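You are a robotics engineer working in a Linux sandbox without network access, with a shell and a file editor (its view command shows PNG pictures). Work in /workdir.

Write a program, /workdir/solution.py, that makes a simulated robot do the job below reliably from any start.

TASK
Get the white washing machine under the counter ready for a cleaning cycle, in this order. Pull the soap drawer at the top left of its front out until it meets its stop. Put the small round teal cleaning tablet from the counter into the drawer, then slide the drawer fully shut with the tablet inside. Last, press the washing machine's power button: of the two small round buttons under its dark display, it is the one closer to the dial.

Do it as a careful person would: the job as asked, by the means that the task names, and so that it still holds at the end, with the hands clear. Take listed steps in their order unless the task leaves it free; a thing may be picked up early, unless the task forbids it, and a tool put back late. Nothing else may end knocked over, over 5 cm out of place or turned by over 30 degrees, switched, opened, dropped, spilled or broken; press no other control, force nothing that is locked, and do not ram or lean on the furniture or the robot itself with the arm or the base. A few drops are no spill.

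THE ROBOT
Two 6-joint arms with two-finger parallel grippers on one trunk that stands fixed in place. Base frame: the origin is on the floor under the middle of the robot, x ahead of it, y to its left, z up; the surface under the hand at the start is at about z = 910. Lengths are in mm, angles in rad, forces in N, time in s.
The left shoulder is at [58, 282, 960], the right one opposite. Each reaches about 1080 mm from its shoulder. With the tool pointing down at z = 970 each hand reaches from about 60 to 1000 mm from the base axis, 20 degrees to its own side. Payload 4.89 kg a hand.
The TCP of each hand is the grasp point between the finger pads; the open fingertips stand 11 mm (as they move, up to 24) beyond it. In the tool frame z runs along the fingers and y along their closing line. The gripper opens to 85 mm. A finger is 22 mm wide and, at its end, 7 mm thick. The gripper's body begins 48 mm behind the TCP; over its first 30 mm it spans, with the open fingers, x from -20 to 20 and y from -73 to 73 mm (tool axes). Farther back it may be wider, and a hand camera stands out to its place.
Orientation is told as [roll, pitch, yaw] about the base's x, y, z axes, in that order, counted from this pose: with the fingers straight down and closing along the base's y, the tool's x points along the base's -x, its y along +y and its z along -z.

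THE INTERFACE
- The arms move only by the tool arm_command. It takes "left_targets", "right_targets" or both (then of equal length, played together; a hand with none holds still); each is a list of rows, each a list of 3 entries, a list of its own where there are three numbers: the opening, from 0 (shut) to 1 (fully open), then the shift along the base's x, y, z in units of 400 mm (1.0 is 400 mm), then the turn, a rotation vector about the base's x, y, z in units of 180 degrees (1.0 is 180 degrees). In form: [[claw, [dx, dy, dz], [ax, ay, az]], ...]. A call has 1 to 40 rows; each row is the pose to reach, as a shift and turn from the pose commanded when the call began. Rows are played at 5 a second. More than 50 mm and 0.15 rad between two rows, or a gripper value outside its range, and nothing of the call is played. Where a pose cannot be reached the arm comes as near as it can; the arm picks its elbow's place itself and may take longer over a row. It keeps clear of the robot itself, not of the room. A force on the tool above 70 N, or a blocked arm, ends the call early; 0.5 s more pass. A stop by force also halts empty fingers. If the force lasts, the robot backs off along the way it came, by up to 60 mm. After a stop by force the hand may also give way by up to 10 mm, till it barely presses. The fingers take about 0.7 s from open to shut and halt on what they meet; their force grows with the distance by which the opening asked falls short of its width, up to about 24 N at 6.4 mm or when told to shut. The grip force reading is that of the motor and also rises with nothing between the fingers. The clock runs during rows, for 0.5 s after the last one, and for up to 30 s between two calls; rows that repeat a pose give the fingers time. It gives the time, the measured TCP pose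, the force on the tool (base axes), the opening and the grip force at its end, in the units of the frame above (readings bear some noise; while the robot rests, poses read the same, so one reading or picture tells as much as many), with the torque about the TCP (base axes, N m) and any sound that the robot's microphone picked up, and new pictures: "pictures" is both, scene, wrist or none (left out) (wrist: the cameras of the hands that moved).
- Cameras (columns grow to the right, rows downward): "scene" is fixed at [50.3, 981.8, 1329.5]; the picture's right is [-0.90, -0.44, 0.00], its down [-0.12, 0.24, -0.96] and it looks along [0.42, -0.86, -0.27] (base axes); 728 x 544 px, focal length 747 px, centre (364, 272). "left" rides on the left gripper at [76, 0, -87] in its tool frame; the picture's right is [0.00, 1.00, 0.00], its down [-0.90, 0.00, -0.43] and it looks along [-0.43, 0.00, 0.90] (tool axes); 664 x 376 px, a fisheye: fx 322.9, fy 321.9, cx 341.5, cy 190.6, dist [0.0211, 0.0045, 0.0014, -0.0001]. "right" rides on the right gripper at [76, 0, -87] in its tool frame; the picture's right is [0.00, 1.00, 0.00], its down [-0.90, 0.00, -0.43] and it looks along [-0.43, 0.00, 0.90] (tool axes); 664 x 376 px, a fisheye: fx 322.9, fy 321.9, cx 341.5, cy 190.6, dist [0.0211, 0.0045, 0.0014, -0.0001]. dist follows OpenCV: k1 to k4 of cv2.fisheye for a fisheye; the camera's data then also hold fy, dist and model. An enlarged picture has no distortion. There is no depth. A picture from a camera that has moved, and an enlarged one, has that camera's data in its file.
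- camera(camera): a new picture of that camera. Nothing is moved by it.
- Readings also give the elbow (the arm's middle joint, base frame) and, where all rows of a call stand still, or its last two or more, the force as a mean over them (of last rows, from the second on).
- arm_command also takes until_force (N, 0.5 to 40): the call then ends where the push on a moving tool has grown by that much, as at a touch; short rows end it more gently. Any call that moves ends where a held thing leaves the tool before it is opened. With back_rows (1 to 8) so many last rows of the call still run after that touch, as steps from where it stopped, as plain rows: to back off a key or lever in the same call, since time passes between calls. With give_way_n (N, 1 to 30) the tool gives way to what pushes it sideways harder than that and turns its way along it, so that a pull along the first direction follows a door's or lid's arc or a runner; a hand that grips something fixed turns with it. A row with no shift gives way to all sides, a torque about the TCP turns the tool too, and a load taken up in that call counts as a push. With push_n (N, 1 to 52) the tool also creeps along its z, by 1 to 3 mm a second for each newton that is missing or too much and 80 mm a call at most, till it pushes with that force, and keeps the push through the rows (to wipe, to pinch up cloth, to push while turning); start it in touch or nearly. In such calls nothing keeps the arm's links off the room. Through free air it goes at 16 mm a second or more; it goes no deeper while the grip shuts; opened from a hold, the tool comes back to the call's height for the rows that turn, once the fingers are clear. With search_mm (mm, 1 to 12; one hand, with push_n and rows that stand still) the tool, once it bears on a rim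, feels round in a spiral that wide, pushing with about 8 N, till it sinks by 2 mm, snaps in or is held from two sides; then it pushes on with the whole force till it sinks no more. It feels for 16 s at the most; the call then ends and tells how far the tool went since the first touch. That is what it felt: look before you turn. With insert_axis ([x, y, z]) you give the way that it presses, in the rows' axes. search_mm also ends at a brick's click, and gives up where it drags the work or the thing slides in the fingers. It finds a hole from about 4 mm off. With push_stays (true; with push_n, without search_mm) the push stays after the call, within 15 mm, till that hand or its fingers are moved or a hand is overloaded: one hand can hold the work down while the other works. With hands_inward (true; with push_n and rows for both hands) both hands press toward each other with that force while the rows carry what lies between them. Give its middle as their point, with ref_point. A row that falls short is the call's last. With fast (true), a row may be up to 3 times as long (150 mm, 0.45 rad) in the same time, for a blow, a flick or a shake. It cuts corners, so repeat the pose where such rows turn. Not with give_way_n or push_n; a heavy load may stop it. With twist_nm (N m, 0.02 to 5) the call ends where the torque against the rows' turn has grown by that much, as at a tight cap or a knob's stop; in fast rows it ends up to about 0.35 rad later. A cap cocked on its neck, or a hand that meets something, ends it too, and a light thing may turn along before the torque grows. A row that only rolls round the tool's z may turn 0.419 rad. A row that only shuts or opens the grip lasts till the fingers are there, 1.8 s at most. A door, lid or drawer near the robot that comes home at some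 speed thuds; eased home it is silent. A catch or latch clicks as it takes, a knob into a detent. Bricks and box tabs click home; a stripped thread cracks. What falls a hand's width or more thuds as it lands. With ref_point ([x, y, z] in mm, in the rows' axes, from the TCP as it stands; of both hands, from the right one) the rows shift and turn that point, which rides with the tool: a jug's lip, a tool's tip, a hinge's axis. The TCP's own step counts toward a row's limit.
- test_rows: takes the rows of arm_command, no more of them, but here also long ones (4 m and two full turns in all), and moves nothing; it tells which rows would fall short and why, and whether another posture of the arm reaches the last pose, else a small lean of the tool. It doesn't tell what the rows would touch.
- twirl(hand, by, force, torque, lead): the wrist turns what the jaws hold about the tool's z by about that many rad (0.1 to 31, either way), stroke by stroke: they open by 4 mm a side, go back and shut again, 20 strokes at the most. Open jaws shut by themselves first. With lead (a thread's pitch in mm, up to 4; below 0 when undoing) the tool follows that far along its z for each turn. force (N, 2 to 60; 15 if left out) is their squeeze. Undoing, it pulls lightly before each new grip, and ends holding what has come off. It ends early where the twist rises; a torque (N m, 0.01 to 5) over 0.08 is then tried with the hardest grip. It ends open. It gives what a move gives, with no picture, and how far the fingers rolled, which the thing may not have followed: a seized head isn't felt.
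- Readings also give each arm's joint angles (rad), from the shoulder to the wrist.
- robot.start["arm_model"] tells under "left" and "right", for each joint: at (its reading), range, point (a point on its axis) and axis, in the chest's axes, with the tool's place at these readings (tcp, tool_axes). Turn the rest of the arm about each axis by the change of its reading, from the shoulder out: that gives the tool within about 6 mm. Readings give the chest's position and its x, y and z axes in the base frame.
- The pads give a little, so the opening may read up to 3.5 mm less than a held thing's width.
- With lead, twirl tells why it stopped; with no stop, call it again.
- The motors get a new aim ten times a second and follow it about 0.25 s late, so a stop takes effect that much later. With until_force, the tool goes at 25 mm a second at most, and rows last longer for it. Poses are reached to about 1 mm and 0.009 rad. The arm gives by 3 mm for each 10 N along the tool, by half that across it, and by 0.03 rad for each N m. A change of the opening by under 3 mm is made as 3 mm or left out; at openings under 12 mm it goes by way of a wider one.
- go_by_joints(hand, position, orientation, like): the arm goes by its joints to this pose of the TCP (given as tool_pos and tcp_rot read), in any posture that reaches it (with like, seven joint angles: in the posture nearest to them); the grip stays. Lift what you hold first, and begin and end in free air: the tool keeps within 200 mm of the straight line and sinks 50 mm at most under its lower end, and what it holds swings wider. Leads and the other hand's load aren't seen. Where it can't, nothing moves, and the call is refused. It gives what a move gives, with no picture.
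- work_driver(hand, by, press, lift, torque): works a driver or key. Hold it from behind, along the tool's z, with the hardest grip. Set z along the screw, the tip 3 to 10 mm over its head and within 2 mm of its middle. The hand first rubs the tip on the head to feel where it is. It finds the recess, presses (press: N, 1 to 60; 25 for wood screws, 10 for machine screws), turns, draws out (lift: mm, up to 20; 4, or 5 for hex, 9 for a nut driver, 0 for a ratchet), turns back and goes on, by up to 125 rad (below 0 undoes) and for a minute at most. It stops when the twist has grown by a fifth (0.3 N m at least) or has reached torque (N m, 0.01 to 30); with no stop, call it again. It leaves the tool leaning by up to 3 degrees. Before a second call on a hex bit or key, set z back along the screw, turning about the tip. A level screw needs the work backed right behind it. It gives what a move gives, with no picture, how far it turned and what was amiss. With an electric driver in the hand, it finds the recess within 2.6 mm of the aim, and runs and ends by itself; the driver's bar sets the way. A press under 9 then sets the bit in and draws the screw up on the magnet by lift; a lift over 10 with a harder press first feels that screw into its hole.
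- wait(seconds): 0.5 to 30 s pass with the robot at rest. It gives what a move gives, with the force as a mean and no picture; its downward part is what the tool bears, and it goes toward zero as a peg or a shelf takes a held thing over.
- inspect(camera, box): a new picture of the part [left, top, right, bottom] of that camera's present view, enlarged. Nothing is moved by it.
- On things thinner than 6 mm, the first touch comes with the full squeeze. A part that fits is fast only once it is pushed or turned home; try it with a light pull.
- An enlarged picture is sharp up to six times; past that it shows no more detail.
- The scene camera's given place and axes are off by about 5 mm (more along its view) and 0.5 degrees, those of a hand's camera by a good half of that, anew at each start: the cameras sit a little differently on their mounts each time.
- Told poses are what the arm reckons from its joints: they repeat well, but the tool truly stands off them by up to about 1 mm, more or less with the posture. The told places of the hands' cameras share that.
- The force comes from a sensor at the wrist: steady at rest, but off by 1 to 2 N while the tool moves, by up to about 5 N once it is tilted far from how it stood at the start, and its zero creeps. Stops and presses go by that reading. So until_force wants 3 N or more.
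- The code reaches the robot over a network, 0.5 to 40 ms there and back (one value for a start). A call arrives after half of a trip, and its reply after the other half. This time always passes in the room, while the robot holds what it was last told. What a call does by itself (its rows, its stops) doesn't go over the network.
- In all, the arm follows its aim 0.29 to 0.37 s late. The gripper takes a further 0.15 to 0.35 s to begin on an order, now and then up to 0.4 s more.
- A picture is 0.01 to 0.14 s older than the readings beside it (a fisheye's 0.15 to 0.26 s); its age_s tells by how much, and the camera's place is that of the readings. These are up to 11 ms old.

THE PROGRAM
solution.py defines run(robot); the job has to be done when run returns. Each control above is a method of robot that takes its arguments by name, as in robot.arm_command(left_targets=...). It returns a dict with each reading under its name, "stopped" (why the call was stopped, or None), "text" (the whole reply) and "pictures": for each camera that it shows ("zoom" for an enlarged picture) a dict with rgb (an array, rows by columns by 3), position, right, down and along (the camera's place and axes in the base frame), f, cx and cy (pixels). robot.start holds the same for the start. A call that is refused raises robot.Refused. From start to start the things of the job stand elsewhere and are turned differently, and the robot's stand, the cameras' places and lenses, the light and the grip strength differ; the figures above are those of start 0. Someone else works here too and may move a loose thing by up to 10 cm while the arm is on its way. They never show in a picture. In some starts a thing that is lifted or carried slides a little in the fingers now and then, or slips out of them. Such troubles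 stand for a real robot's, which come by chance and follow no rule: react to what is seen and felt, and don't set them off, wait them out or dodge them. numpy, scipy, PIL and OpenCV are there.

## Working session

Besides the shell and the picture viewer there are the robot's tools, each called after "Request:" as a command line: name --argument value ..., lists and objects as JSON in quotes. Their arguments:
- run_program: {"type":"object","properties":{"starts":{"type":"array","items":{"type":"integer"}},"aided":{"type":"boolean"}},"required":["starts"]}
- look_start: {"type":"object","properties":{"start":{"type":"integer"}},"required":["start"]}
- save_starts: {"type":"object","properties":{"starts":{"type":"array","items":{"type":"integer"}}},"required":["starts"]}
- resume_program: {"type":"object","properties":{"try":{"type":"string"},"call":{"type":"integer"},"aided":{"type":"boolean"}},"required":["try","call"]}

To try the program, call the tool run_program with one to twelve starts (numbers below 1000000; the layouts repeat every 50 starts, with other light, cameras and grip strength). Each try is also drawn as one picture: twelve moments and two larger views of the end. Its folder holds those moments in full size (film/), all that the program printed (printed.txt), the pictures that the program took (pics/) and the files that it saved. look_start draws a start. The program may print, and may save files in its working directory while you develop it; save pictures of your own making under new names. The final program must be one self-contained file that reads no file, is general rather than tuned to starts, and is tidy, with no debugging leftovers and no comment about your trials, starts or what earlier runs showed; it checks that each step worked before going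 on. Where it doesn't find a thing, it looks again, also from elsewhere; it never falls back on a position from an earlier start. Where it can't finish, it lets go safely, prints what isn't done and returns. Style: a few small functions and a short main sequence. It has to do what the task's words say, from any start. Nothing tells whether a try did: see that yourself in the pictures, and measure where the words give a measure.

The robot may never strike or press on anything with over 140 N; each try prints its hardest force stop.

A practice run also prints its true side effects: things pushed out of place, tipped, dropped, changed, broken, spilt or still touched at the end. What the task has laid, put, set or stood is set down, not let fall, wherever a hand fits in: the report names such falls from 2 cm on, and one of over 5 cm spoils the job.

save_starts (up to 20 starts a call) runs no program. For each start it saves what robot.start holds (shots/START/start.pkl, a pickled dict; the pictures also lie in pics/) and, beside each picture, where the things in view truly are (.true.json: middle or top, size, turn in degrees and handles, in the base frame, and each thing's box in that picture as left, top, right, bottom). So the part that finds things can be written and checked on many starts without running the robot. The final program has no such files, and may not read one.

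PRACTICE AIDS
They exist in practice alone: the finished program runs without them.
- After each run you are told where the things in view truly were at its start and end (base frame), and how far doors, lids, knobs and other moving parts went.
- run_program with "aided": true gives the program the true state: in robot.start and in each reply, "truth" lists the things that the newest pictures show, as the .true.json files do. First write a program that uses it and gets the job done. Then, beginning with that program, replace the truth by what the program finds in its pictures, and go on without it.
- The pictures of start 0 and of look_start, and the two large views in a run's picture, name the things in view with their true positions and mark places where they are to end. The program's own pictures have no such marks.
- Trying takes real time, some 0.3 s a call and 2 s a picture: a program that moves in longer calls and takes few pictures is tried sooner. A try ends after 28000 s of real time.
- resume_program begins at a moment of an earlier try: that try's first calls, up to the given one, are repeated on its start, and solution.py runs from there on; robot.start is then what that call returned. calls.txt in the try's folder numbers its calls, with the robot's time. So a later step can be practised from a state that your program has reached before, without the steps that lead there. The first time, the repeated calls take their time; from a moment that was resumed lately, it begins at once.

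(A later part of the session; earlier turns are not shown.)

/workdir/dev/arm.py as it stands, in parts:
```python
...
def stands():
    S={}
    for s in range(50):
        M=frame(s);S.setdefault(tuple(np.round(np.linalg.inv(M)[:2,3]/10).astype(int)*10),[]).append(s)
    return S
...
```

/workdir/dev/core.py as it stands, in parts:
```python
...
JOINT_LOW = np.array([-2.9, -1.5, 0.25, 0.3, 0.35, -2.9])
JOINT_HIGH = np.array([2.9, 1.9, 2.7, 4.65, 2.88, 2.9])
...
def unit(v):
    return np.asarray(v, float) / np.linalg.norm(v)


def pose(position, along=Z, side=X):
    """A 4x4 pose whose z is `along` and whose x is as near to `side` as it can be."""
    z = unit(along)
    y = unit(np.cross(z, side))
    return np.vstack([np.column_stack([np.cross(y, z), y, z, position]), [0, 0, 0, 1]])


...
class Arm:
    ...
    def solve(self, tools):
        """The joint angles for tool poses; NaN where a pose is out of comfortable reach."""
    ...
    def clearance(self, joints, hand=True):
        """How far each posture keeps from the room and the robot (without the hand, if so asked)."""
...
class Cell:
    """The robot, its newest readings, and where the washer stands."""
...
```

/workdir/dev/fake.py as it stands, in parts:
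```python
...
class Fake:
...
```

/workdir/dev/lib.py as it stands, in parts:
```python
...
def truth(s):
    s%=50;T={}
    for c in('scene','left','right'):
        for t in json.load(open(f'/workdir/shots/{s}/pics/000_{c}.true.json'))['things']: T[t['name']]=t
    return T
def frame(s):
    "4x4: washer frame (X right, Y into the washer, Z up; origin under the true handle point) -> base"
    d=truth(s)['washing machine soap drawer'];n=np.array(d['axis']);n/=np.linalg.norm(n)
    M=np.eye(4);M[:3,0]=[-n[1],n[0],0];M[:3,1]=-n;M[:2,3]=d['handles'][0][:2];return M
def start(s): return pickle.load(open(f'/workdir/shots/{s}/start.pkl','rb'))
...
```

```bash
cd /workdir && cat dev/aid.py dev/x1.py dev/x2.py dev/lib.py dev/fake.py dev/mont.py
```

```text
def true_frame(things):
    d=[t for t in things if t['name']=='washing machine soap drawer'][0];n=unit(d['axis'])
    M=np.eye(4);M[:3,0]=[-n[1],n[0],0];M[:3,1]=-n;M[:2,3]=d['handles'][0][:2]+n[:2]*d['now']*-1;return M
def true_of(cell,name):
    return [t for t in cell.state['truth'] if name in t['name']][0]
def show(arm,tag=''):
    s=arm.cell.state
    try: now=true_of(arm.cell,'soap drawer')['now']
    except Exception: now=None
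    print(tag,'t',s['clock'],'tcp',arm.tool[:3,3].round(1),'F',arm.force.round(1),'open',arm.reading('opening'),arm.reading('grasp_force'),'drawer',now,'stop',s['stopped'],[l for l in s['text'].split('\n') if not l.startswith(('left','right_','right joints','chest','clock'))])


def run(robot):
    cell=Cell(robot);cell.frame=true_frame(robot.start['truth']);a=cell.right
    a.opening=85
    a.travel(pose([300,-215,900],[-.2,1,-1],-Z));show(a,'look')
    robot.camera(camera='right');robot.inspect(camera='right',box=[0,0,664,376])
    a.opening=45
    a.travel(level_tool([42,-60,752],27,7));show(a,'pre')
    robot.camera(camera='right');robot.camera(camera='scene')
    a.move(level_tool([42,12,752],27,7),step=5,until_force=5);show(a,'touch')
    a.move(shifted(a.tool,-5*Y));show(a,'back')
    a.grip(0);show(a,'grip')
    robot.camera(camera='right');robot.camera(camera='scene')
    for k in range(4):
        a.move(shifted(a.tool,-10*Y),step=5);show(a,'pull')
    for k in range(5):
        st=a.move(shifted(a.tool,-40*Y),step=5,until_force=25);show(a,'pull')
        if st: break
    robot.camera(camera='right');robot.camera(camera='scene')
    a.grip(45);show(a,'open')
    a.move(shifted(a.tool,-40*Y+20*X));show(a,'off')
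    cell.obstacles['drawer']=np.array([[[-105,-200,720],[110,30,830]]])
    a.opening=85
    a.travel(pose([60,-110,900],[-.3,0,-1],X));show(a,'above')
    robot.camera(camera='right');robot.inspect(camera='right',box=[0,0,664,376]);robot.camera(camera='scene')


def tilted(tip,tx,ty,yaw):
    z=unit([-np.tan(np.radians(tx)),np.tan(np.radians(ty)),-1]);w=np.radians(yaw)
    return pose(np.array(tip)-23.5*z,z,[np.cos(w),np.sin(w),0])
def tip(a): return (a.tool[:3,3]+23.5*a.tool[:3,2]).round(1)
def probe(a,g,d,tag):
    if a.move(g,until_force=8): print('blocked on way',tag,tip(a))
    st=a.move(shifted(g,d),step=1.5,until_force=3);print(tag,'tip',tip(a),'touch' if st else 'free',a.force.round(0),true_of(a.cell,'soap drawer')['now'])
    a.move(g)
def run(robot):
    cell=Cell(robot);cell.frame=true_frame(robot.start['truth']);a=cell.right
    a.opening=22
    a.travel(tilted([200,-130,900],0,0,0))
    for z in (902,880,865,850,835,820,800,785,775,765,750,730):
        probe(a,tilted([230,-112,z],0,0,0),58*Y,f'profile {z}')
    a.move(tilted([230,-112,940],0,0,0))
    probe(a,tilted([230,20,925],0,0,0),-25*Z,'top')
    a.move(tilted([230,-100,940],0,0,0));a.move(tilted([230,-100,940],0,0,-90))
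    probe(a,tilted([230,-60,880],0,0,-90),30*Y,'edge by x')
    a.move(tilted([230,-120,900],0,0,-90));a.move(tilted([230,-120,900],0,0,0))
    a.move(tilted([-43,-120,860],0,0,0))
    probe(a,tilted([-43,-180,845],0,0,0),-35*Z,'panel top')
    probe(a,tilted([4,-112,845],0,0,0),-50*Z,'divider top')
    probe(a,tilted([-43,-112,797],0,0,0),-45*X,'left wall')
    probe(a,tilted([-43,-112,797],0,0,0),45*X,'divider')
    probe(a,tilted([-43,-112,797],0,0,0),-45*Y,'front')
    probe(a,tilted([-43,-107,797],0,0,0),-55*Z,'down')
import pickle,json,numpy as np,cv2,os,glob
def truth(s):
    s%=50;T={}
    for c in('scene','left','right'):
        for t in json.load(open(f'/workdir/shots/{s}/pics/000_{c}.true.json'))['things']: T[t['name']]=t
    return T
def frame(s):
    "4x4: washer frame (X right, Y into the washer, Z up; origin under the true handle point) -> base"
    d=truth(s)['washing machine soap drawer'];n=np.array(d['axis']);n/=np.linalg.norm(n)
    M=np.eye(4);M[:3,0]=[-n[1],n[0],0];M[:3,1]=-n;M[:2,3]=d['handles'][0][:2];return M
def start(s): return pickle.load(open(f'/workdir/shots/{s}/start.pkl','rb'))
def load(f):
    p={k:(np.array(v) if isinstance(v,list) else v) for k,v in json.load(open(f[:-4]+'.json')).items()}
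    p['rgb']=cv2.imread(f)[...,::-1].copy();return p
def project(p,P):
    d=np.asarray(P,float)-p['position'];x,y,z=d@p['right'],d@p['down'],d@p['along']
    if p.get('model')=='fisheye':
        r=np.hypot(x,y)+1e-9;t=np.arctan2(r,z);k=p['dist'];s=t*(1+k[0]*t**2+k[1]*t**4+k[2]*t**6+k[3]*t**8)/r
    else: s=np.where(z>1,1/np.maximum(z,1),1e6)
    return np.stack([p['cx']+p['f']*x*s,p['cy']+p.get('fy',p['f'])*y*s],-1)
def ray(p,x,y):
    a,b=(x-p['cx'])/p['f'],(y-p['cy'])/p.get('fy',p['f'])
    if p.get('model')=='fisheye':
        r=np.hypot(a,b);t=r;k=p['dist']
        for _ in range(8): t=r/(1+k[0]*t**2+k[1]*t**4+k[2]*t**6+k[3]*t**8)
        a,b=a*np.tan(t)/r,b*np.tan(t)/r
    d=a*p['right']+b*p['down']+p['along'];return d/np.linalg.norm(d)
def plane(p,M,axis,val,r1,r2,res,grid=0):
    "axis 2: top view (X right, Y up); axis 1: front view (X right, Z up); axis 0: side view (Y right, Z up)"
    a=np.arange(r1[0],r1[1],res);b=np.arange(r2[1],r2[0],-res);A,B=np.meshgrid(a,b);C=np.full_like(A,val,dtype=float)
    P=np.stack({2:[A,B,C],1:[A,C,B],0:[C,A,B]}[axis],-1)@M[:3,:3].T+M[:3,3]
    uv=project(p,P).astype(np.float32)-0.5
    im=cv2.remap(p['rgb'][...,::-1].copy(),uv[...,0],uv[...,1],cv2.INTER_LINEAR)
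    if grid:
        for v in range(int(np.ceil(r1[0]/grid))*grid,int(r1[1]),grid):
            x=int((v-r1[0])/res);im[::4,x]=(0,255,255);cv2.putText(im,str(v),(x+1,im.shape[0]-4),0,0.35,(0,255,255),1)
        for v in range(int(np.ceil(r2[0]/grid))*grid+grid,int(r2[1]),grid):
            y=int((r2[1]-v)/res);im[y,::4]=(0,255,255);cv2.putText(im,str(v),(1,y-2),0,0.35,(0,255,255),1)
    return im
import sys;sys.path.insert(0,'/workdir/dev')
from lib import start,frame,truth
import numpy as np
class Fake:
    def __init__(s,n): s.start=start(n)
def teleport(arm,T):
    from scipy.spatial.transform import Rotation
    q=arm.solve(T)[0];B=arm.cell.frame@T;st=arm.cell.state
    st[arm.name+'_joint angles']=np.insert(q,2,0);st[arm.name+'_tool_pos']=B[:3,3]
    st[arm.name+'_tcp_rot']=Rotation.from_matrix(B[:3,:3]@np.diag([-1,1,-1.])).as_euler('xyz')
import sys,cv2,numpy as np
def mont(files,out,cols=3,w=None,labels=None):
    ims=[cv2.imread(f) if isinstance(f,str) else f for f in files]
    if w: ims=[cv2.resize(i,(w,int(i.shape[0]*w/i.shape[1])),interpolation=cv2.INTER_AREA) for i in ims]
    H=max(i.shape[0] for i in ims);W=max(i.shape[1] for i in ims)
    rows=(len(ims)+cols-1)//cols
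    M=np.zeros((rows*H,cols*W,3),np.uint8)
    for k,i in enumerate(ims):
        i=i.copy()
        lab=labels[k] if labels else (files[k][-32:] if isinstance(files[k],str) else str(k))
        cv2.putText(i,str(lab),(4,14),0,0.45,(0,255,255),1)
        M[k//cols*H:k//cols*H+i.shape[0],k%cols*W:k%cols*W+i.shape[1]]=i
    cv2.imwrite(out,M)
if __name__=='__main__':
    mont(sys.argv[4:],sys.argv[1],int(sys.argv[2]),int(sys.argv[3]) or None)
```

View /workdir/start0/pics/000_scene.png

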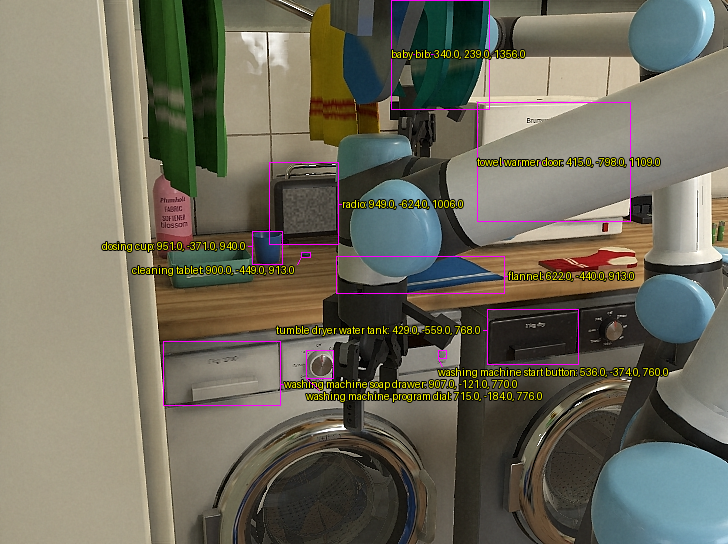

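```bash
cd /workdir && ls runs/006_start0 runs/006_start0/pics && cat runs/006_start0/printed.txt | cut -c1-250 && cat dev/t3.py dev/t4.py dev/arm.py
```

```text
runs/006_start0:
calls.txt
film
film.png
pics
printed.txt
solution.py

runs/006_start0/pics:
000_left.json
000_left.png
000_right.json
000_right.png
000_scene.json
000_scene.png
002_right.json
002_right.png
003_zoom.json
003_zoom.png
006_right.json
006_right.png
007_scene.json
007_scene.png
012_right.json
012_right.png
013_scene.json
013_scene.png
025_right.json
025_right.png
026_scene.json
026_scene.png
031_right.json
031_right.png
032_zoom.json
032_zoom.png
033_scene.json
033_scene.png
look t 3.1 tcp [ 300.4 -215.5  899.9] F [-0.5  0.4  1.3] open 85.2 0.1 drawer 0.0 stop None []
pre t 6.9 tcp [ 41.6 -59.3 752.2] F [-0.8 -0.8  2.1] open 45.2 0.2 drawer 0.0 stop None []
touch t 10.3 tcp [ 41.6  -3.9 751.9] F [-0.6 -1.1  0.6] open 45.2 0.0 drawer -0.0 stop stopped in row 14 (right hand): the force on the tool changed by as much as was asked; the commanded pose now lies on the row's line, as far along as the tool got 
back t 11.1 tcp [ 41.6  -8.2 752.1] F [-1.   0.7  1.6] open 45.2 0.1 drawer -0.0 stop None []
grip t 12.9 tcp [ 42.2  -8.1 757.7] F [ 0.6  0.2 14.4] open 26.0 23.1 drawer 0.0 stop None []
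pull t 14.2 tcp [ 42.3 -19.2 757.5] F [ 1.   1.1 13.3] open 26.0 24.1 drawer 10.8 stop None []
pull t 15.4 tcp [ 42.1 -28.2 757.5] F [-0.2  1.6 15.4] open 26.0 24.1 drawer 20.1 stop None []
pull t 16.6 tcp [ 42.2 -39.  757.4] F [ 0.6  1.5 14.6] open 26.0 23.8 drawer 30.6 stop None []
pull t 17.8 tcp [ 42.3 -48.4 757.7] F [ 0.6  0.8 15.8] open 26.0 24.0 drawer 40.1 stop None []
pull t 20.2 tcp [ 42.1 -88.8 757.5] F [ 0.4  1.4 16.1] open 26.0 23.8 drawer 80.6 stop None []
pull t 22.7 tcp [  42.5 -128.8  757.4] F [-1.1  1.2 16.9] open 26.0 23.8 drawer 120.3 stop None []
pull t 25.1 tcp [  42.  -168.7  757.4] F [ 1.1  0.8 17.6] open 26.0 24.0 drawer 160.3 stop None []
pull t 27.5 tcp [  42.  -208.5  757.4] F [-0.1  3.4 16.7] open 26.0 23.8 drawer 200.0 stop None []
pull t 29.0 tcp [  41.8 -209.8  757.5] F [-2.4 -1.   1.4] open 25.6 24.1 drawer 199.4 stop stopped in row 5 (right hand): the force on the tool changed by as much as was asked; the commanded pose now lies on the row's line, as far along as the tool g
open t 30.6 tcp [  42.1 -208.6  757.3] F [-1.3  0.1  2. ] open 45.2 0.1 drawer 198.9 stop None []
off t 31.6 tcp [  62.  -248.5  757.3] F [-0.9  0.2  2.1] open 45.2 0.0 drawer 198.9 stop None []
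above t 38.1 tcp [  60.  -110.9  900. ] F [-0.6 -0.1 -0.7] open 85.2 0.0 drawer 198.9 stop None []
from core import *;from fake import *;import time,itertools
from arm import stands
def outline(o):
    h=o/2;e=23.5
    st=np.array([[e,11,h+7],[e-8,11,h+13],[-13,11,h+14],[-16,20,h+16],[-23,20,h+32],[-65,20,67],[-78,20,65]])
    zs=np.arange(e,-78,-5.);hx,hy=[np.interp(-zs,-st[:,0],st[:,k]) for k in(1,2)]
    P=[[sx*(a if abs(sy)<.7 else min(a,14)),sy*b,z] for z,a,b in zip(zs,hx,hy) for sx in(-1,1) for sy in np.linspace(-1,1,7)]
    P+=[[40*np.cos(t),40*np.sin(t),z] for z in np.arange(-85,-200,-12) for t in np.arange(16)*np.pi/8]
    P+=[[76+a*.9+b*.43,y,-87+a*.43-b*.9] for a in(-18,18) for y in(-20,20) for b in(0,35)]
    return np.array(P)
TRAY=np.array([[[-92,-160,720],[-86,30,812]],[[2,-160,720],[97,30,812]],[[-105,-177,720],[110,-154,828]]],float)
O=outline(32)
for st,ss in stands().items():
    s=ss[0];c=Cell(Fake(s));c.frame=frame(s);a=c.right;print(tuple(map(int,st)))
    for cam in(1,-1):
      for hz in(2,12):
        par=np.array(list(itertools.product(range(-70,-29,8),range(-90,-39,10),range(0,36,4),(0,7,14,21),(-20,-10,0,10,20))),float)
        T=[]
        for x,y,tx,ty,yaw in par:
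            z=unit([-np.tan(np.radians(tx)),np.tan(np.radians(ty)),-1]);w=np.radians(yaw)
            P=pose([0,0,0],z,cam*np.array([np.cos(w),np.sin(w),0]));tip=carried(P,O[:14]);P[:3,3]=np.array([x,y,740+hz])-[*tip[:,:2].mean(0),tip[:,2].min()];T.append(P)
        T=np.array(T);q=a.solve(T);ok=np.isfinite(q).all(1);T,q,par=T[ok],q[ok],par[ok]
        if not len(T): print('  none');continue
        pts=np.einsum('nij,kj->nki',T[:,:3,:3],O)+T[:,None,:3,3]
        g=np.minimum(box_gap(pts,0,np.vstack([TRAY,FURNITURE[[0,2,3]]])),a.clearance(q,False)-10)
        i=np.argmax(g);print('  cam',cam,'hz',hz,'n>6:',(g>6).sum(),round(g[i],1),par[i],q[i].round(2))
exec(open('t3.py').read().split('for st,ss')[0])
from scipy.optimize import differential_evolution
def build(par,hz,cam):
    T=[]
    for x,y,tx,ty,yaw in par:
        z=unit([-np.tan(np.radians(tx)),np.tan(np.radians(ty)),-1]);w=np.radians(yaw)
        P=pose([0,0,0],z,cam*np.array([np.cos(w),np.sin(w),0]));tip=carried(P,O[:14]);P[:3,3]=np.array([x,y,740+hz])-[*tip[:,:2].mean(0),tip[:,2].min()];T.append(P)
    return np.array(T)
for s in (0,4,20,30):
    c=Cell(Fake(s));c.frame=frame(s);a=c.right
    for cam in(1,-1):
      for hz in(1,10,18):
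        def f(par):
            T=build(par.T,hz,cam);q=a.solve(T)
            pts=np.einsum('nij,kj->nki',T[:,:3,:3],O)+T[:,None,:3,3]
            B=np.vstack([TRAY,FURNITURE[[0,2,3]]]);p=pts[...,None,:];d=np.maximum(B[:,0]-p,p-B[:,1])
            g=(np.linalg.norm(np.maximum(d,0),axis=-1)+np.minimum(d.max(-1),0)).min((1,2))
            return -np.minimum(g,np.maximum(a.clearance(q,False)-10,-40))
        r=differential_evolution(f,[(-75,-10),(-120,0),(-5,45),(-5,45),(-60,60)],vectorized=True,updating='deferred',maxiter=45,popsize=12,seed=1,polish=False)
        print(s,cam,hz,round(-r.fun,1),r.x.round(),a.solve(build([r.x],hz,cam)).round(2))
import numpy as np,sys
sys.path.insert(0,'/workdir/dev')
from lib import *
from scipy.spatial.transform import Rotation as Rot
UP=np.array([0,0,1.])
def unit(v): v=np.asarray(v,float);return v/np.linalg.norm(v)
def axes(z,x):
    z=unit(z);x=np.asarray(x,float);x=unit(x-z*(x@z));return np.stack([x,np.cross(z,x),z],1)
def ik(hand,p,R,flip=1):
    "base frame. returns q(6), key points"
    s=1 if hand=='right' else -1
    b=np.array([60,-420*s,960.]);W=p-242.2*R[:,2];v=W-b;rr=np.hypot(*v[:2])
    if rr<140: return None
    phi=np.arctan2(v[1],v[0])-s*np.arcsin(134/rr)
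    e=np.array([np.cos(phi),np.sin(phi),0]);l=np.cross(UP,e)
    w=np.cross(R[:,2],l);sn=np.linalg.norm(w);w=w/sn*flip
    C=W-100*w;r,h=(C-b)@e,(C-b)[2];D=np.hypot(r,h)
    c=(D*D-425**2-392**2)/(2*425*392)
    if abs(c)>1: return None
    q3=np.arccos(c);q2=np.arctan2(r,h)-np.arctan2(392*np.sin(q3),425+392*c)
    th=np.arctan2(w@e,w[2]);q4=(q2+q3+np.pi/2-th+1.3)%(2*np.pi)-1.3
    q5=flip*np.arctan2(sn,s*R[:,2]@l)
    q6=s*np.arctan2(np.cross(-w,R[:,0])@R[:,2],-w@R[:,0])
    E=b+425*(np.sin(q2)*e+np.cos(q2)*UP)
    return np.array([s*phi,q2,q3,q4,q5,q6]),dict(b=b,E=E,C=C,W=W,l=l*s,w=w,D=D,p=p,R=R)
def seg(a,b,r,n): return np.c_[np.linspace(a,b,n),np.full(n,r)]
def spheres(k,opening=30):
    b,E,C,W,l,p,R=k['b'],k['E'],k['C'],k['W'],k['l'],k['p'],k['R']
    t=lambda x,y,z:p+R@[x,y,z]
    o=opening/2
    return dict(upper=seg(b+138*l,E+138*l,55,8),elbow=seg(E+160*l,E,60,4),fore=seg(E+7*l,C-127*l,44,10),
      w1=seg(C-140*l,C,44,4),w2=seg(C-15*k['w'],W,44,4),w3=seg(W-15*R[:,2],t(0,0,-110),42,5),
      body=np.r_[seg(t(0,-48,-70),t(0,48,-70),24,4),seg(t(0,-48,-60),t(0,-o-14,-22),17,3),seg(t(0,48,-60),t(0,o+14,-22),17,3)],
      cam=seg(t(84,0,-103),t(50,0,-110),27,2))
BOX=dict(wall=([-400,-900,0],[-160,600,2500]),counter=([-160,-35,870],[2500,570,910]),front=([-160,10,0],[2500,570,870]),
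  door=([-30,-35,240],[410,30,672]),dryer=([630,-35,240],[1100,30,672]),back=([-160,570,0],[2500,700,2500]),warmer=([610,225,910],[1060,570,1265]),
  radio=([200,435,910],[460,535,1102]),bottle=([-100,390,910],[0,500,1150]),shelf=([-160,340,1440],[2500,570,1700]),
  rail=([140,-805,1388],[163,-100,1418]),rack=([-160,-805,1440],[50,-100,1560]),bar1=([40,-805,1390],[163,-775,1460]),bar2=([40,-135,1390],[163,-105,1460]),duster=([120,-365,1218],[175,-160,1400]),bib=([128,-640,1305],[172,-460,1400]),towel=([-112,-625,1212],[-65,-295,1500]),sock=([12,-775,1320],[48,-630,1470]))
LO=np.array([v[0] for v in BOX.values()],float);HI=np.array([v[1] for v in BOX.values()],float);NM=list(BOX)
def clear(k,M,opening=30,extra=None,skip=()):
    Mi=np.linalg.inv(M);best=(1e9,)
    lo,hi,nm=LO,HI,NM
    if extra is not None: lo=np.r_[LO,[extra[0]]];hi=np.r_[HI,[extra[1]]];nm=NM+['extra']
    for name,S in spheres(k,opening).items():
        if name in skip: continue
        P=S[:,:3]@Mi[:3,:3].T+Mi[:3,3]
        d=np.linalg.norm(np.maximum(np.maximum(lo-P[:,None],P[:,None]-hi),0),axis=-1)-S[:,3:]
        i,j=np.unravel_index(d.argmin(),d.shape)
        if d[i,j]<best[0]: best=(round(d[i,j]),name,nm[j])
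    return best
def stands():
    S={}
    for s in range(50):
        M=frame(s);S.setdefault(tuple(np.round(np.linalg.inv(M)[:2,3]/10).astype(int)*10),[]).append(s)
    return S
def pose(M,p,R): return M[:3,:3]@np.asarray(p,float)+M[:3,3],M[:3,:3]@R
if __name__=='__main__':
    for s in (0,4,40):
        st=start(s)
        for h in('left','right'):
            R=Rot.from_euler('xyz',st[h+'_tcp_rot']).as_matrix()@np.diag([-1,1,-1.])
            q,k=ik(h,np.array(st[h+'_tool_pos']),R);print(s,h,q.round(3),st[h+'_joint angles'],clear(k,frame(s),85))
    print({tuple(map(int,k)):v for k,v in stands().items()})
```

```bash
cd /workdir && python3 dev/mont.py dev/m1.png 2 664 runs/006_start0/pics/032_zoom.png runs/006_start0/pics/003_zoom.png runs/006_start0/pics/033_scene.png runs/006_start0/pics/012_right.png; python3 -c "
import sys;sys.path.insert(0,'dev')
from lib import *
for k,v in truth(0).items(): print(k,{a:b for a,b in v.items() if a not in('name','box')})
" | cut -c1-330
```

```text
washing machine soap drawer {'centre': [907.0, -121.0, 770.0], 'handles': [[836.0, -44.0, 751.0]], 'moves': 'slides', 'axis': [-0.71, 0.71, 0.0], 'now': 0.0, 'shut_open': [0.0, 200.0]}
cleaning tablet {'centre': [900.0, -449.0, 913.0], 'size': [22.0, 22.0, 7.0], 'yaw': -172.0, 'tilt': 0, 'foot_top_z': [910.0, 917.0]}
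washing machine power button {'centre': [611.0, -300.0, 760.0], 'handles': [[610.0, -298.0, 760.0]], 'moves': 'slides', 'axis': [0.71, -0.71, 0.0], 'now': -0.0, 'shut_open': [0.0, 2.0]}
flannel {'centre': [622.0, -440.0, 913.0], 'corners': [[644.0, -621.0, 913.0], [803.0, -415.0, 913.0], [598.0, -251.0, 913.0], [438.0, -457.0, 913.0]], 'top_z': 914.0, 'own_corners': [[598.0, -251.0, 913.0], [438.0, -457.0, 913.0], [644.0, -621.0, 913.0], [803.0, -415.0, 913.0]], 'lies_open': 1.0}
dosing cup {'centre': [951.0, -371.0, 940.0], 'size': [64.0, 61.0, 60.0], 'yaw': -135.0, 'tilt': 0, 'foot_top_z': [910.0, 970.0]}
washing machine start button {'centre': [536.0, -374.0, 760.0], 'handles': [[535.0, -373.0, 760.0]], 'moves': 'slides', 'axis': [0.71, -0.71, 0.0], 'now': -0.0, 'shut_open': [0.0, 2.0]}
baby bib {'centre': [340.0, 239.0, 1356.0], 'corners': [[390.0, 167.0, 1395.0], [413.0, 192.0, 1364.0], [293.0, 308.0, 1398.0], [267.0, 289.0, 1383.0]], 'top_z': 1416.0, 'own_corners': [[279.0, 278.0, 1318.0], [376.0, 185.0, 1310.0], [410.0, 195.0, 1343.0], [299.0, 303.0, 1333.0]], 'lies_open': 0.25}
radio {'centre': [949.0, -624.0, 1006.0], 'size': [260.0, 86.0, 192.0], 'yaw': -135.0, 'tilt': 0, 'foot_top_z': [910.0, 1102.0], 'handles': [[949.0, -624.0, 1094.0]]}
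towel warmer door {'centre': [415.0, -798.0, 1109.0], 'handles': [[253.0, -882.0, 1110.0]], 'moves': 'turns', 'axis': [0.0, 0.0, -1.0], 'pivot': [552.0, -640.0, 1080.0], 'now': 0.0, 'shut_open': [0.0, 110.0]}
tumble dryer water tank {'centre': [429.0, -559.0, 768.0], 'handles': [[362.0, -489.0, 751.0]], 'moves': 'slides', 'axis': [-0.71, 0.71, 0.0], 'now': 0.0, 'shut_open': [0.0, 200.0]}
washing machine program dial {'centre': [715.0, -184.0, 776.0], 'handles': [[713.0, -183.0, 776.0]], 'moves': 'turns', 'axis': [0.71, -0.71, 0.0], 'pivot': [722.0, -192.0, 776.0], 'now': 0.0, 'shut_open': [0.0, 315.0]}
```

View /workdir/dev/m1.png

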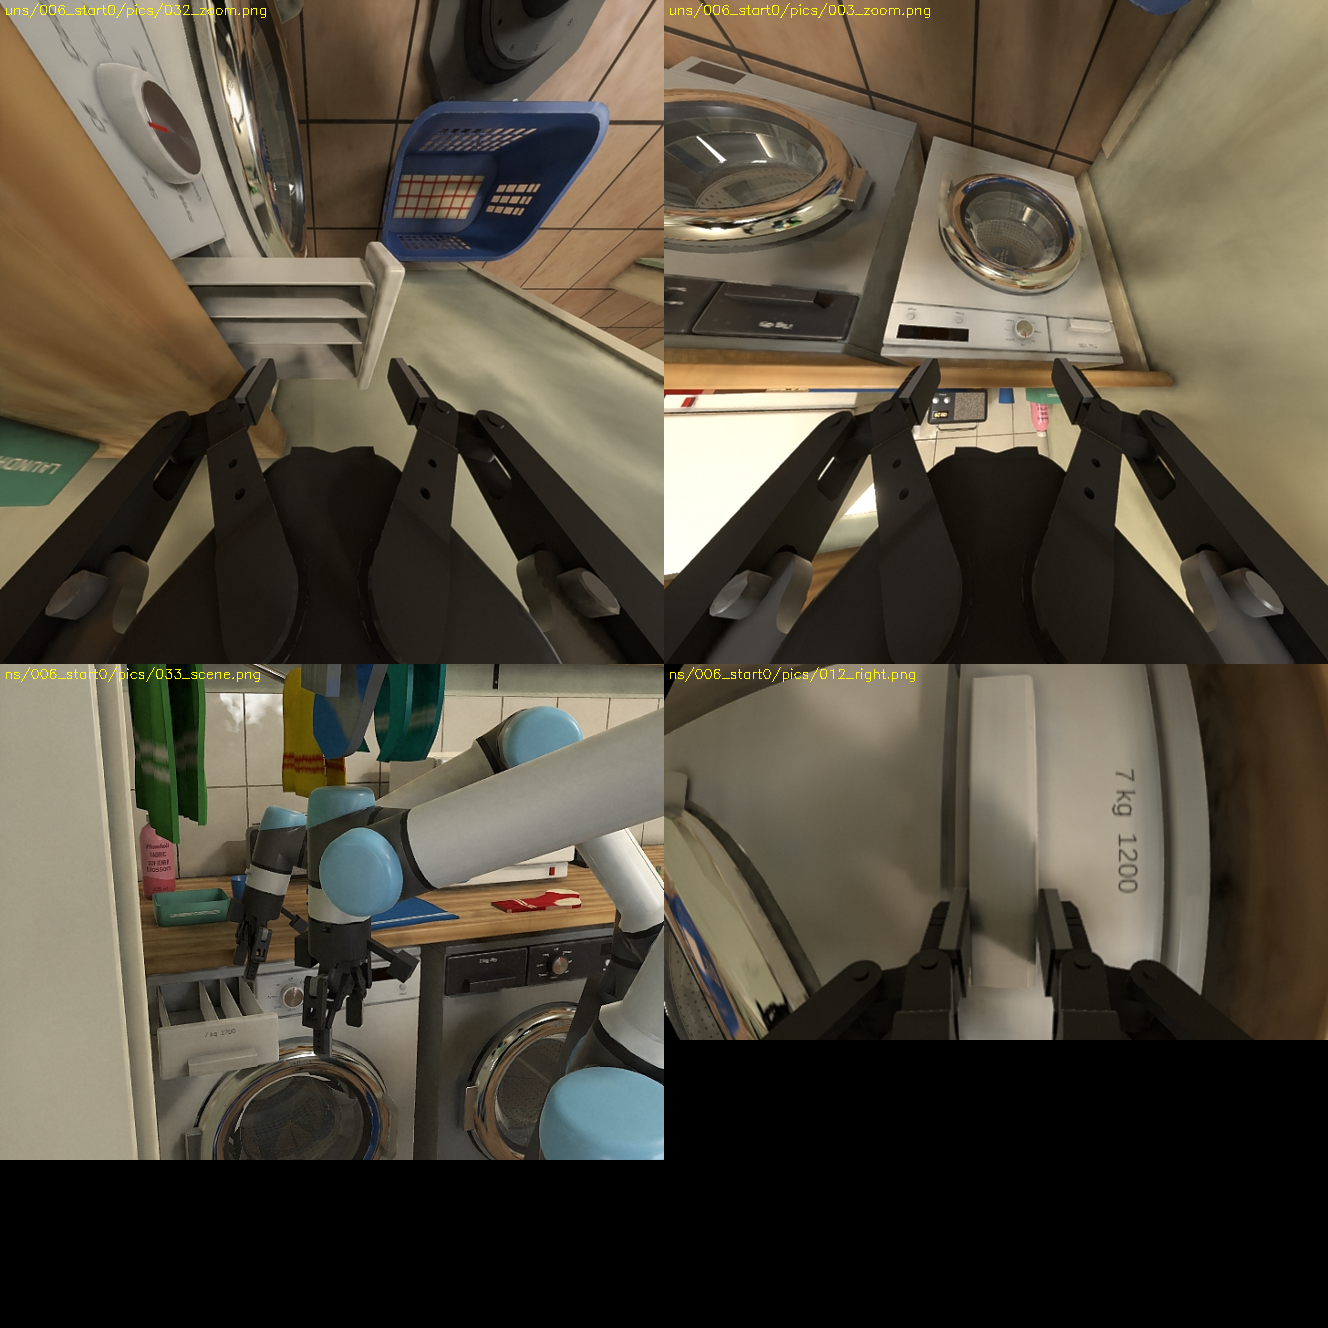

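```bash
cd /workdir && python3 -c "
import sys;sys.path.insert(0,'dev')
from lib import *
s=start(0);print(s.keys())
m=s['arm_model']['right']
print(m if not isinstance(m,dict) else {k:v for k,v in m.items()})
" | cut -c1-2500; cat runs/009_start0/printed.txt | cut -c1-150; nproc
```

```text
dict_keys(['stopped', 'text', 'clock', 'left_tool_pos', 'left_tcp_rot', 'left_force', 'left_moment', 'left_opening', 'left_grasp_force', 'left_joint angles', 'left_elbow', 'right_tool_pos', 'right_tcp_rot', 'right_force', 'right_moment', 'right_opening', 'right_grasp_force', 'right_joint angles', 'right_elbow', 'chest position', 'chest axes', 'pictures', 'arm_model'])
{'at': [-0.25098, 0.12339, 0.0, 1.44164, 1.56626, 1.56975, -0.25133], 'range': [[-2.96706, 2.96706], [-1.65806, 1.95477], [0.0, 0.0], [0.03491, 2.86234], [-1.15192, 4.76475], [-2.96706, 2.96706], [-3.05433, 3.05433]], 'point': [[60.0, -420.0, 0.0], [94.3, -286.3, 0.0], [94.3, -286.3, 0.0], [112.4, -426.2, 421.8], [492.1, -523.6, 424.0], [523.7, -400.5, 424.0], [620.7, -425.3, 324.2]], 'axis': [[0.0, 0.0, 1.0], [0.2483, 0.9687, 0.0], [0.0, 0.0, 0.0], [0.2483, 0.9687, 0.0], [-0.2483, -0.9687, 0.0], [-0.9687, 0.2483, -0.0012], [0.0015, 0.0008, -1.0]], 'slides': [False, False, False, False, False, False, False], 'tcp': [620.9, -425.2, 182.1], 'tool_axes': [[-1.0, -0.0003, -0.0015], [-0.0003, 1.0, 0.0008], [0.0015, 0.0008, -1.0]]}
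profile 902 tip [229.9 -55.7 901.5] touch [-0. -1.  1.] 198.9
profile 880 tip [229.9 -56.5 880.5] touch [-1. -1. -0.] 198.9
profile 865 tip [229.8 -71.8 865.4] touch [-1.  1.  1.] 198.9
profile 850 tip [230.  -80.6 850. ] touch [-1. -0.  1.] 198.9
profile 835 tip [229.8 -88.3 835. ] touch [-1.  0.  1.] 198.9
profile 820 tip [229.3 -95.7 820. ] touch [-1. -0.  1.] 198.9
profile 800 tip [229.7 -96.3 800.4] touch [-1. -0.  1.] 198.9
profile 785 tip [229.3 -96.4 785.1] touch [ 0. -1.  0.] 198.9
profile 775 tip [229.8 -83.2 774.3] touch [ 0.  0. -0.] 198.9
profile 765 tip [230.  -73.  765.1] touch [0. 1. 0.] 198.9
profile 750 tip [229.7 -68.9 750.4] touch [-1. -0.  1.] 198.9
profile 730 tip [229.9 -69.7 730.1] touch [ 1. -1.  2.] 198.9
top tip [229.9  20.2 911.1] touch [-0.  0.  2.] 198.9
edge by x tip [229.9 -43.  879.1] touch [-1. -1.  1.] 198.9
panel top tip [ -43.2 -179.3  826.1] touch [0. 0. 2.] 198.9
divider top tip [   4.  -111.9  814.9] touch [-1.  0.  1.] 198.9
left wall tip [ -70.5 -112.2  797.5] touch [1. 1. 0.] 198.8
divider tip [  -9.5 -111.8  797. ] touch [-1.  0.  1.] 198.8
front tip [ -42.8 -128.8  796.2] touch [-0.  3.  1.] 200.0
down tip [ -43.  -106.6  762.9] touch [-0.  2.  0.] 200.0
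2
```

```bash
cd /workdir && python3 -c "
import cv2
a=cv2.imread('runs/006_start0/pics/033_scene.png')[230:450,230:480]
b=cv2.imread('runs/006_start0/pics/013_scene.png')[250:470,130:380]
import numpy as np
cv2.imwrite('dev/m1.png',cv2.resize(np.hstack([a,b]),None,fx=2.8,fy=2.8,interpolation=cv2.INTER_CUBIC))"; cat dev/table2.py | head -30
```

```text
import pickle,json,numpy as np,sys,os
for s in sorted(int(x) for x in os.listdir('shots')):
    st=pickle.load(open(f'shots/{s}/start.pkl','rb'))
    T={}
    for c in('scene','left','right'):
        for t in json.load(open(f'shots/{s}/pics/000_{c}.true.json'))['things']: T[t['name']]=t
    d=T.get('washing machine soap drawer');tb=T.get('cleaning tablet')
    if d is None: print(s,'no drawer',st['left_tool_pos'],st['right_tool_pos'],[(k,v['centre']) for k,v in T.items()]);continue
    n=np.array(d['axis']);n/=np.linalg.norm(n);u=np.array([-n[1],n[0],0]);h=np.array(d['handles'][0])
    loc=lambda p:np.round([(np.array(p)-h)@u,(np.array(p)-h)@n]).astype(int).tolist()
    g=lambda k: loc(T[k]['centre']) if k in T else None
    I=lambda v:np.round(v).astype(int).tolist()
    print(s,round(np.degrees(np.arctan2(n[1],n[0]))),I(h),'tab',g('cleaning tablet'),'cup',g('dosing cup'),'tub',g('capsule tub'),'L',I(st['left_tool_pos']),'R',I(st['right_tool_pos']),'cam',I(st['pictures']['scene']['position']),round(st['pictures']['scene']['f']),st['pictures']['scene'].get('model',''),st['pictures']['right']['f'],st['pictures']['right'].get('model'),st['pictures']['right']['rgb'].shape[:2])
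```

View /workdir/dev/m1.png

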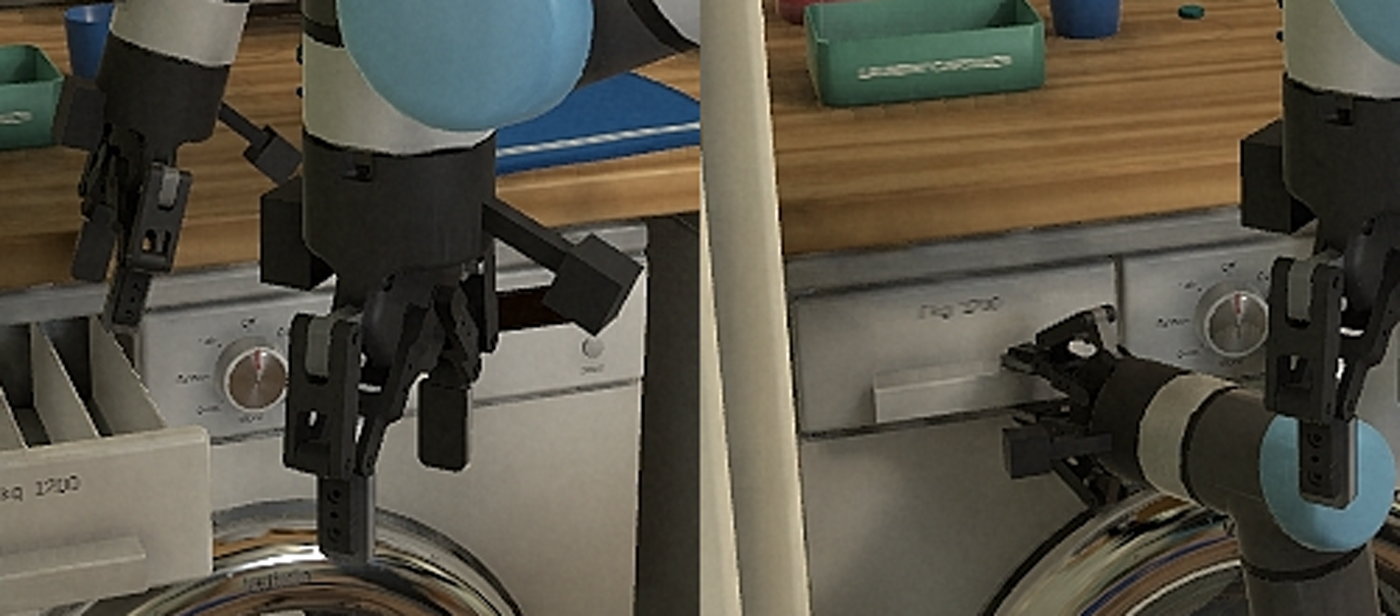

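```bash
cd /workdir/dev && cat > t5.py <<'E'
from core import *;from fake import *;import core,itertools
from arm import stands
core.JOINT_HIGH[5]=3.0;core.JOINT_LOW[5]=-3.0;core.JOINT_LOW[2]=0.05
def tilted(tip,tx,ty,yaw):
    z=unit([-np.tan(np.radians(tx)),np.tan(np.radians(ty)),-1]);w=np.radians(yaw)
    return pose(np.array(tip)-23.5*z,z,[np.cos(w),np.sin(w),0])
for st,ss in stands().items():
    s=ss[0];c=Cell(Fake(s));c.frame=frame(s);a=c.right;print(tuple(map(int,st)),len(ss))
    for yaw in (0,180):
        out=[]
        for tx in range(0,29,4):
            t=np.tan(np.radians(tx));x0=-40-48*t
            T=[tilted([x0+(z-741)*t,y,z],tx,0,yaw) for y,z in((-107,930),(-107,830),(-107,783),(-81,741))]
            q=a.solve(np.array(T))
            out.append('   -    ' if np.isnan(q).any() else f'{tx}:e{q[:,2].min():.2f},r{np.abs(q[:,5]).max():.2f},c{a.clearance(q,False).min():.0f}')
        print('  ',yaw,' '.join(out))
E
python3 t5.py
```

```text
(560, -620) 32
   0 0:e0.43,r0.39,c3 4:e0.69,r0.39,c-4 8:e0.87,r0.40,c-4 12:e0.95,r0.40,c3 16:e1.02,r0.40,c3 20:e1.08,r0.40,c3 24:e1.13,r0.41,c-9 28:e1.17,r0.41,c-23
   180 0:e0.43,r2.78,c3 4:e0.69,r2.78,c-4 8:e0.87,r2.77,c-4 12:e0.95,r2.77,c3 16:e1.02,r2.77,c3 20:e1.08,r2.77,c3 24:e1.13,r2.77,c-9 28:e1.17,r2.77,c-23
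(610, -670) 8
   0    -        -     8:e0.39,r0.42,c-5 12:e0.53,r0.43,c3 16:e0.64,r0.43,c3 20:e0.73,r0.43,c3 24:e0.80,r0.44,c-8 28:e0.85,r0.44,c-22
   180    -        -     8:e0.39,r2.74,c-5 12:e0.53,r2.74,c3 16:e0.64,r2.74,c3 20:e0.73,r2.74,c3 24:e0.80,r2.74,c-8 28:e0.85,r2.74,c-22
(610, -720) 1
   0    -        -     8:e0.07,r0.47,c-6 12:e0.37,r0.48,c2 16:e0.51,r0.48,c3 20:e0.62,r0.49,c3 24:e0.69,r0.49,c-8 28:e0.76,r0.50,c-21
   180    -        -     8:e0.07,r2.69,c-6 12:e0.37,r2.69,c2 16:e0.51,r2.68,c3 20:e0.62,r2.68,c3 24:e0.69,r2.69,c-8 28:e0.76,r2.69,c-21
(660, -670) 2
   0    -        -        -        -        -     20:e0.22,r0.41,c3 24:e0.39,r0.41,c-9 28:e0.49,r0.41,c-23
   180    -        -        -        -        -     20:e0.22,r2.76,c3 24:e0.39,r2.76,c-9 28:e0.49,r2.77,c-23
(660, -620) 3
   0    -        -        -        -     16:e0.23,r0.36,c3 20:e0.41,r0.35,c3 24:e0.53,r0.36,c-9 28:e0.61,r0.36,c-24
   180    -        -        -        -     16:e0.23,r2.81,c3 20:e0.41,r2.81,c3 24:e0.53,r2.81,c-9 28:e0.61,r2.82,c-24
(610, -620) 2
   0    -     4:e0.08,r0.37,c-4 8:e0.53,r0.37,c-3 12:e0.65,r0.37,c3 16:e0.74,r0.37,c3 20:e0.82,r0.38,c3 24:e0.88,r0.38,c-9 28:e0.93,r0.38,c-23
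   180    -     4:e0.08,r2.80,c-4 8:e0.53,r2.79,c-3 12:e0.65,r2.79,c3 16:e0.74,r2.79,c3 20:e0.82,r2.79,c3 24:e0.88,r2.79,c-9 28:e0.93,r2.80,c-23
(660, -720) 1
   0    -        -        -        -        -        -     24:e0.11,r0.46,c-8 28:e0.32,r0.47,c-22
   180    -        -        -        -        -        -     24:e0.11,r2.71,c-8 28:e0.32,r2.72,c-22
(760, -820) 1
   0 0:e0.96,r0.58,c3 4:e1.10,r0.59,c1 8:e1.22,r0.59,c-6 12:e1.28,r0.60,c0 16:e1.33,r0.62,c3 20:e1.37,r0.63,c3 24:e1.41,r0.64,c-5 28:e1.45,r0.66,c-18
   180 0:e0.96,r2.59,c3 4:e1.10,r2.58,c1 8:e1.22,r2.57,c-6 12:e1.28,r2.57,c0 16:e1.33,r2.56,c3 20:e1.37,r2.56,c3 24:e1.41,r2.56,c-5 28:e1.45,r2.56,c-18
```

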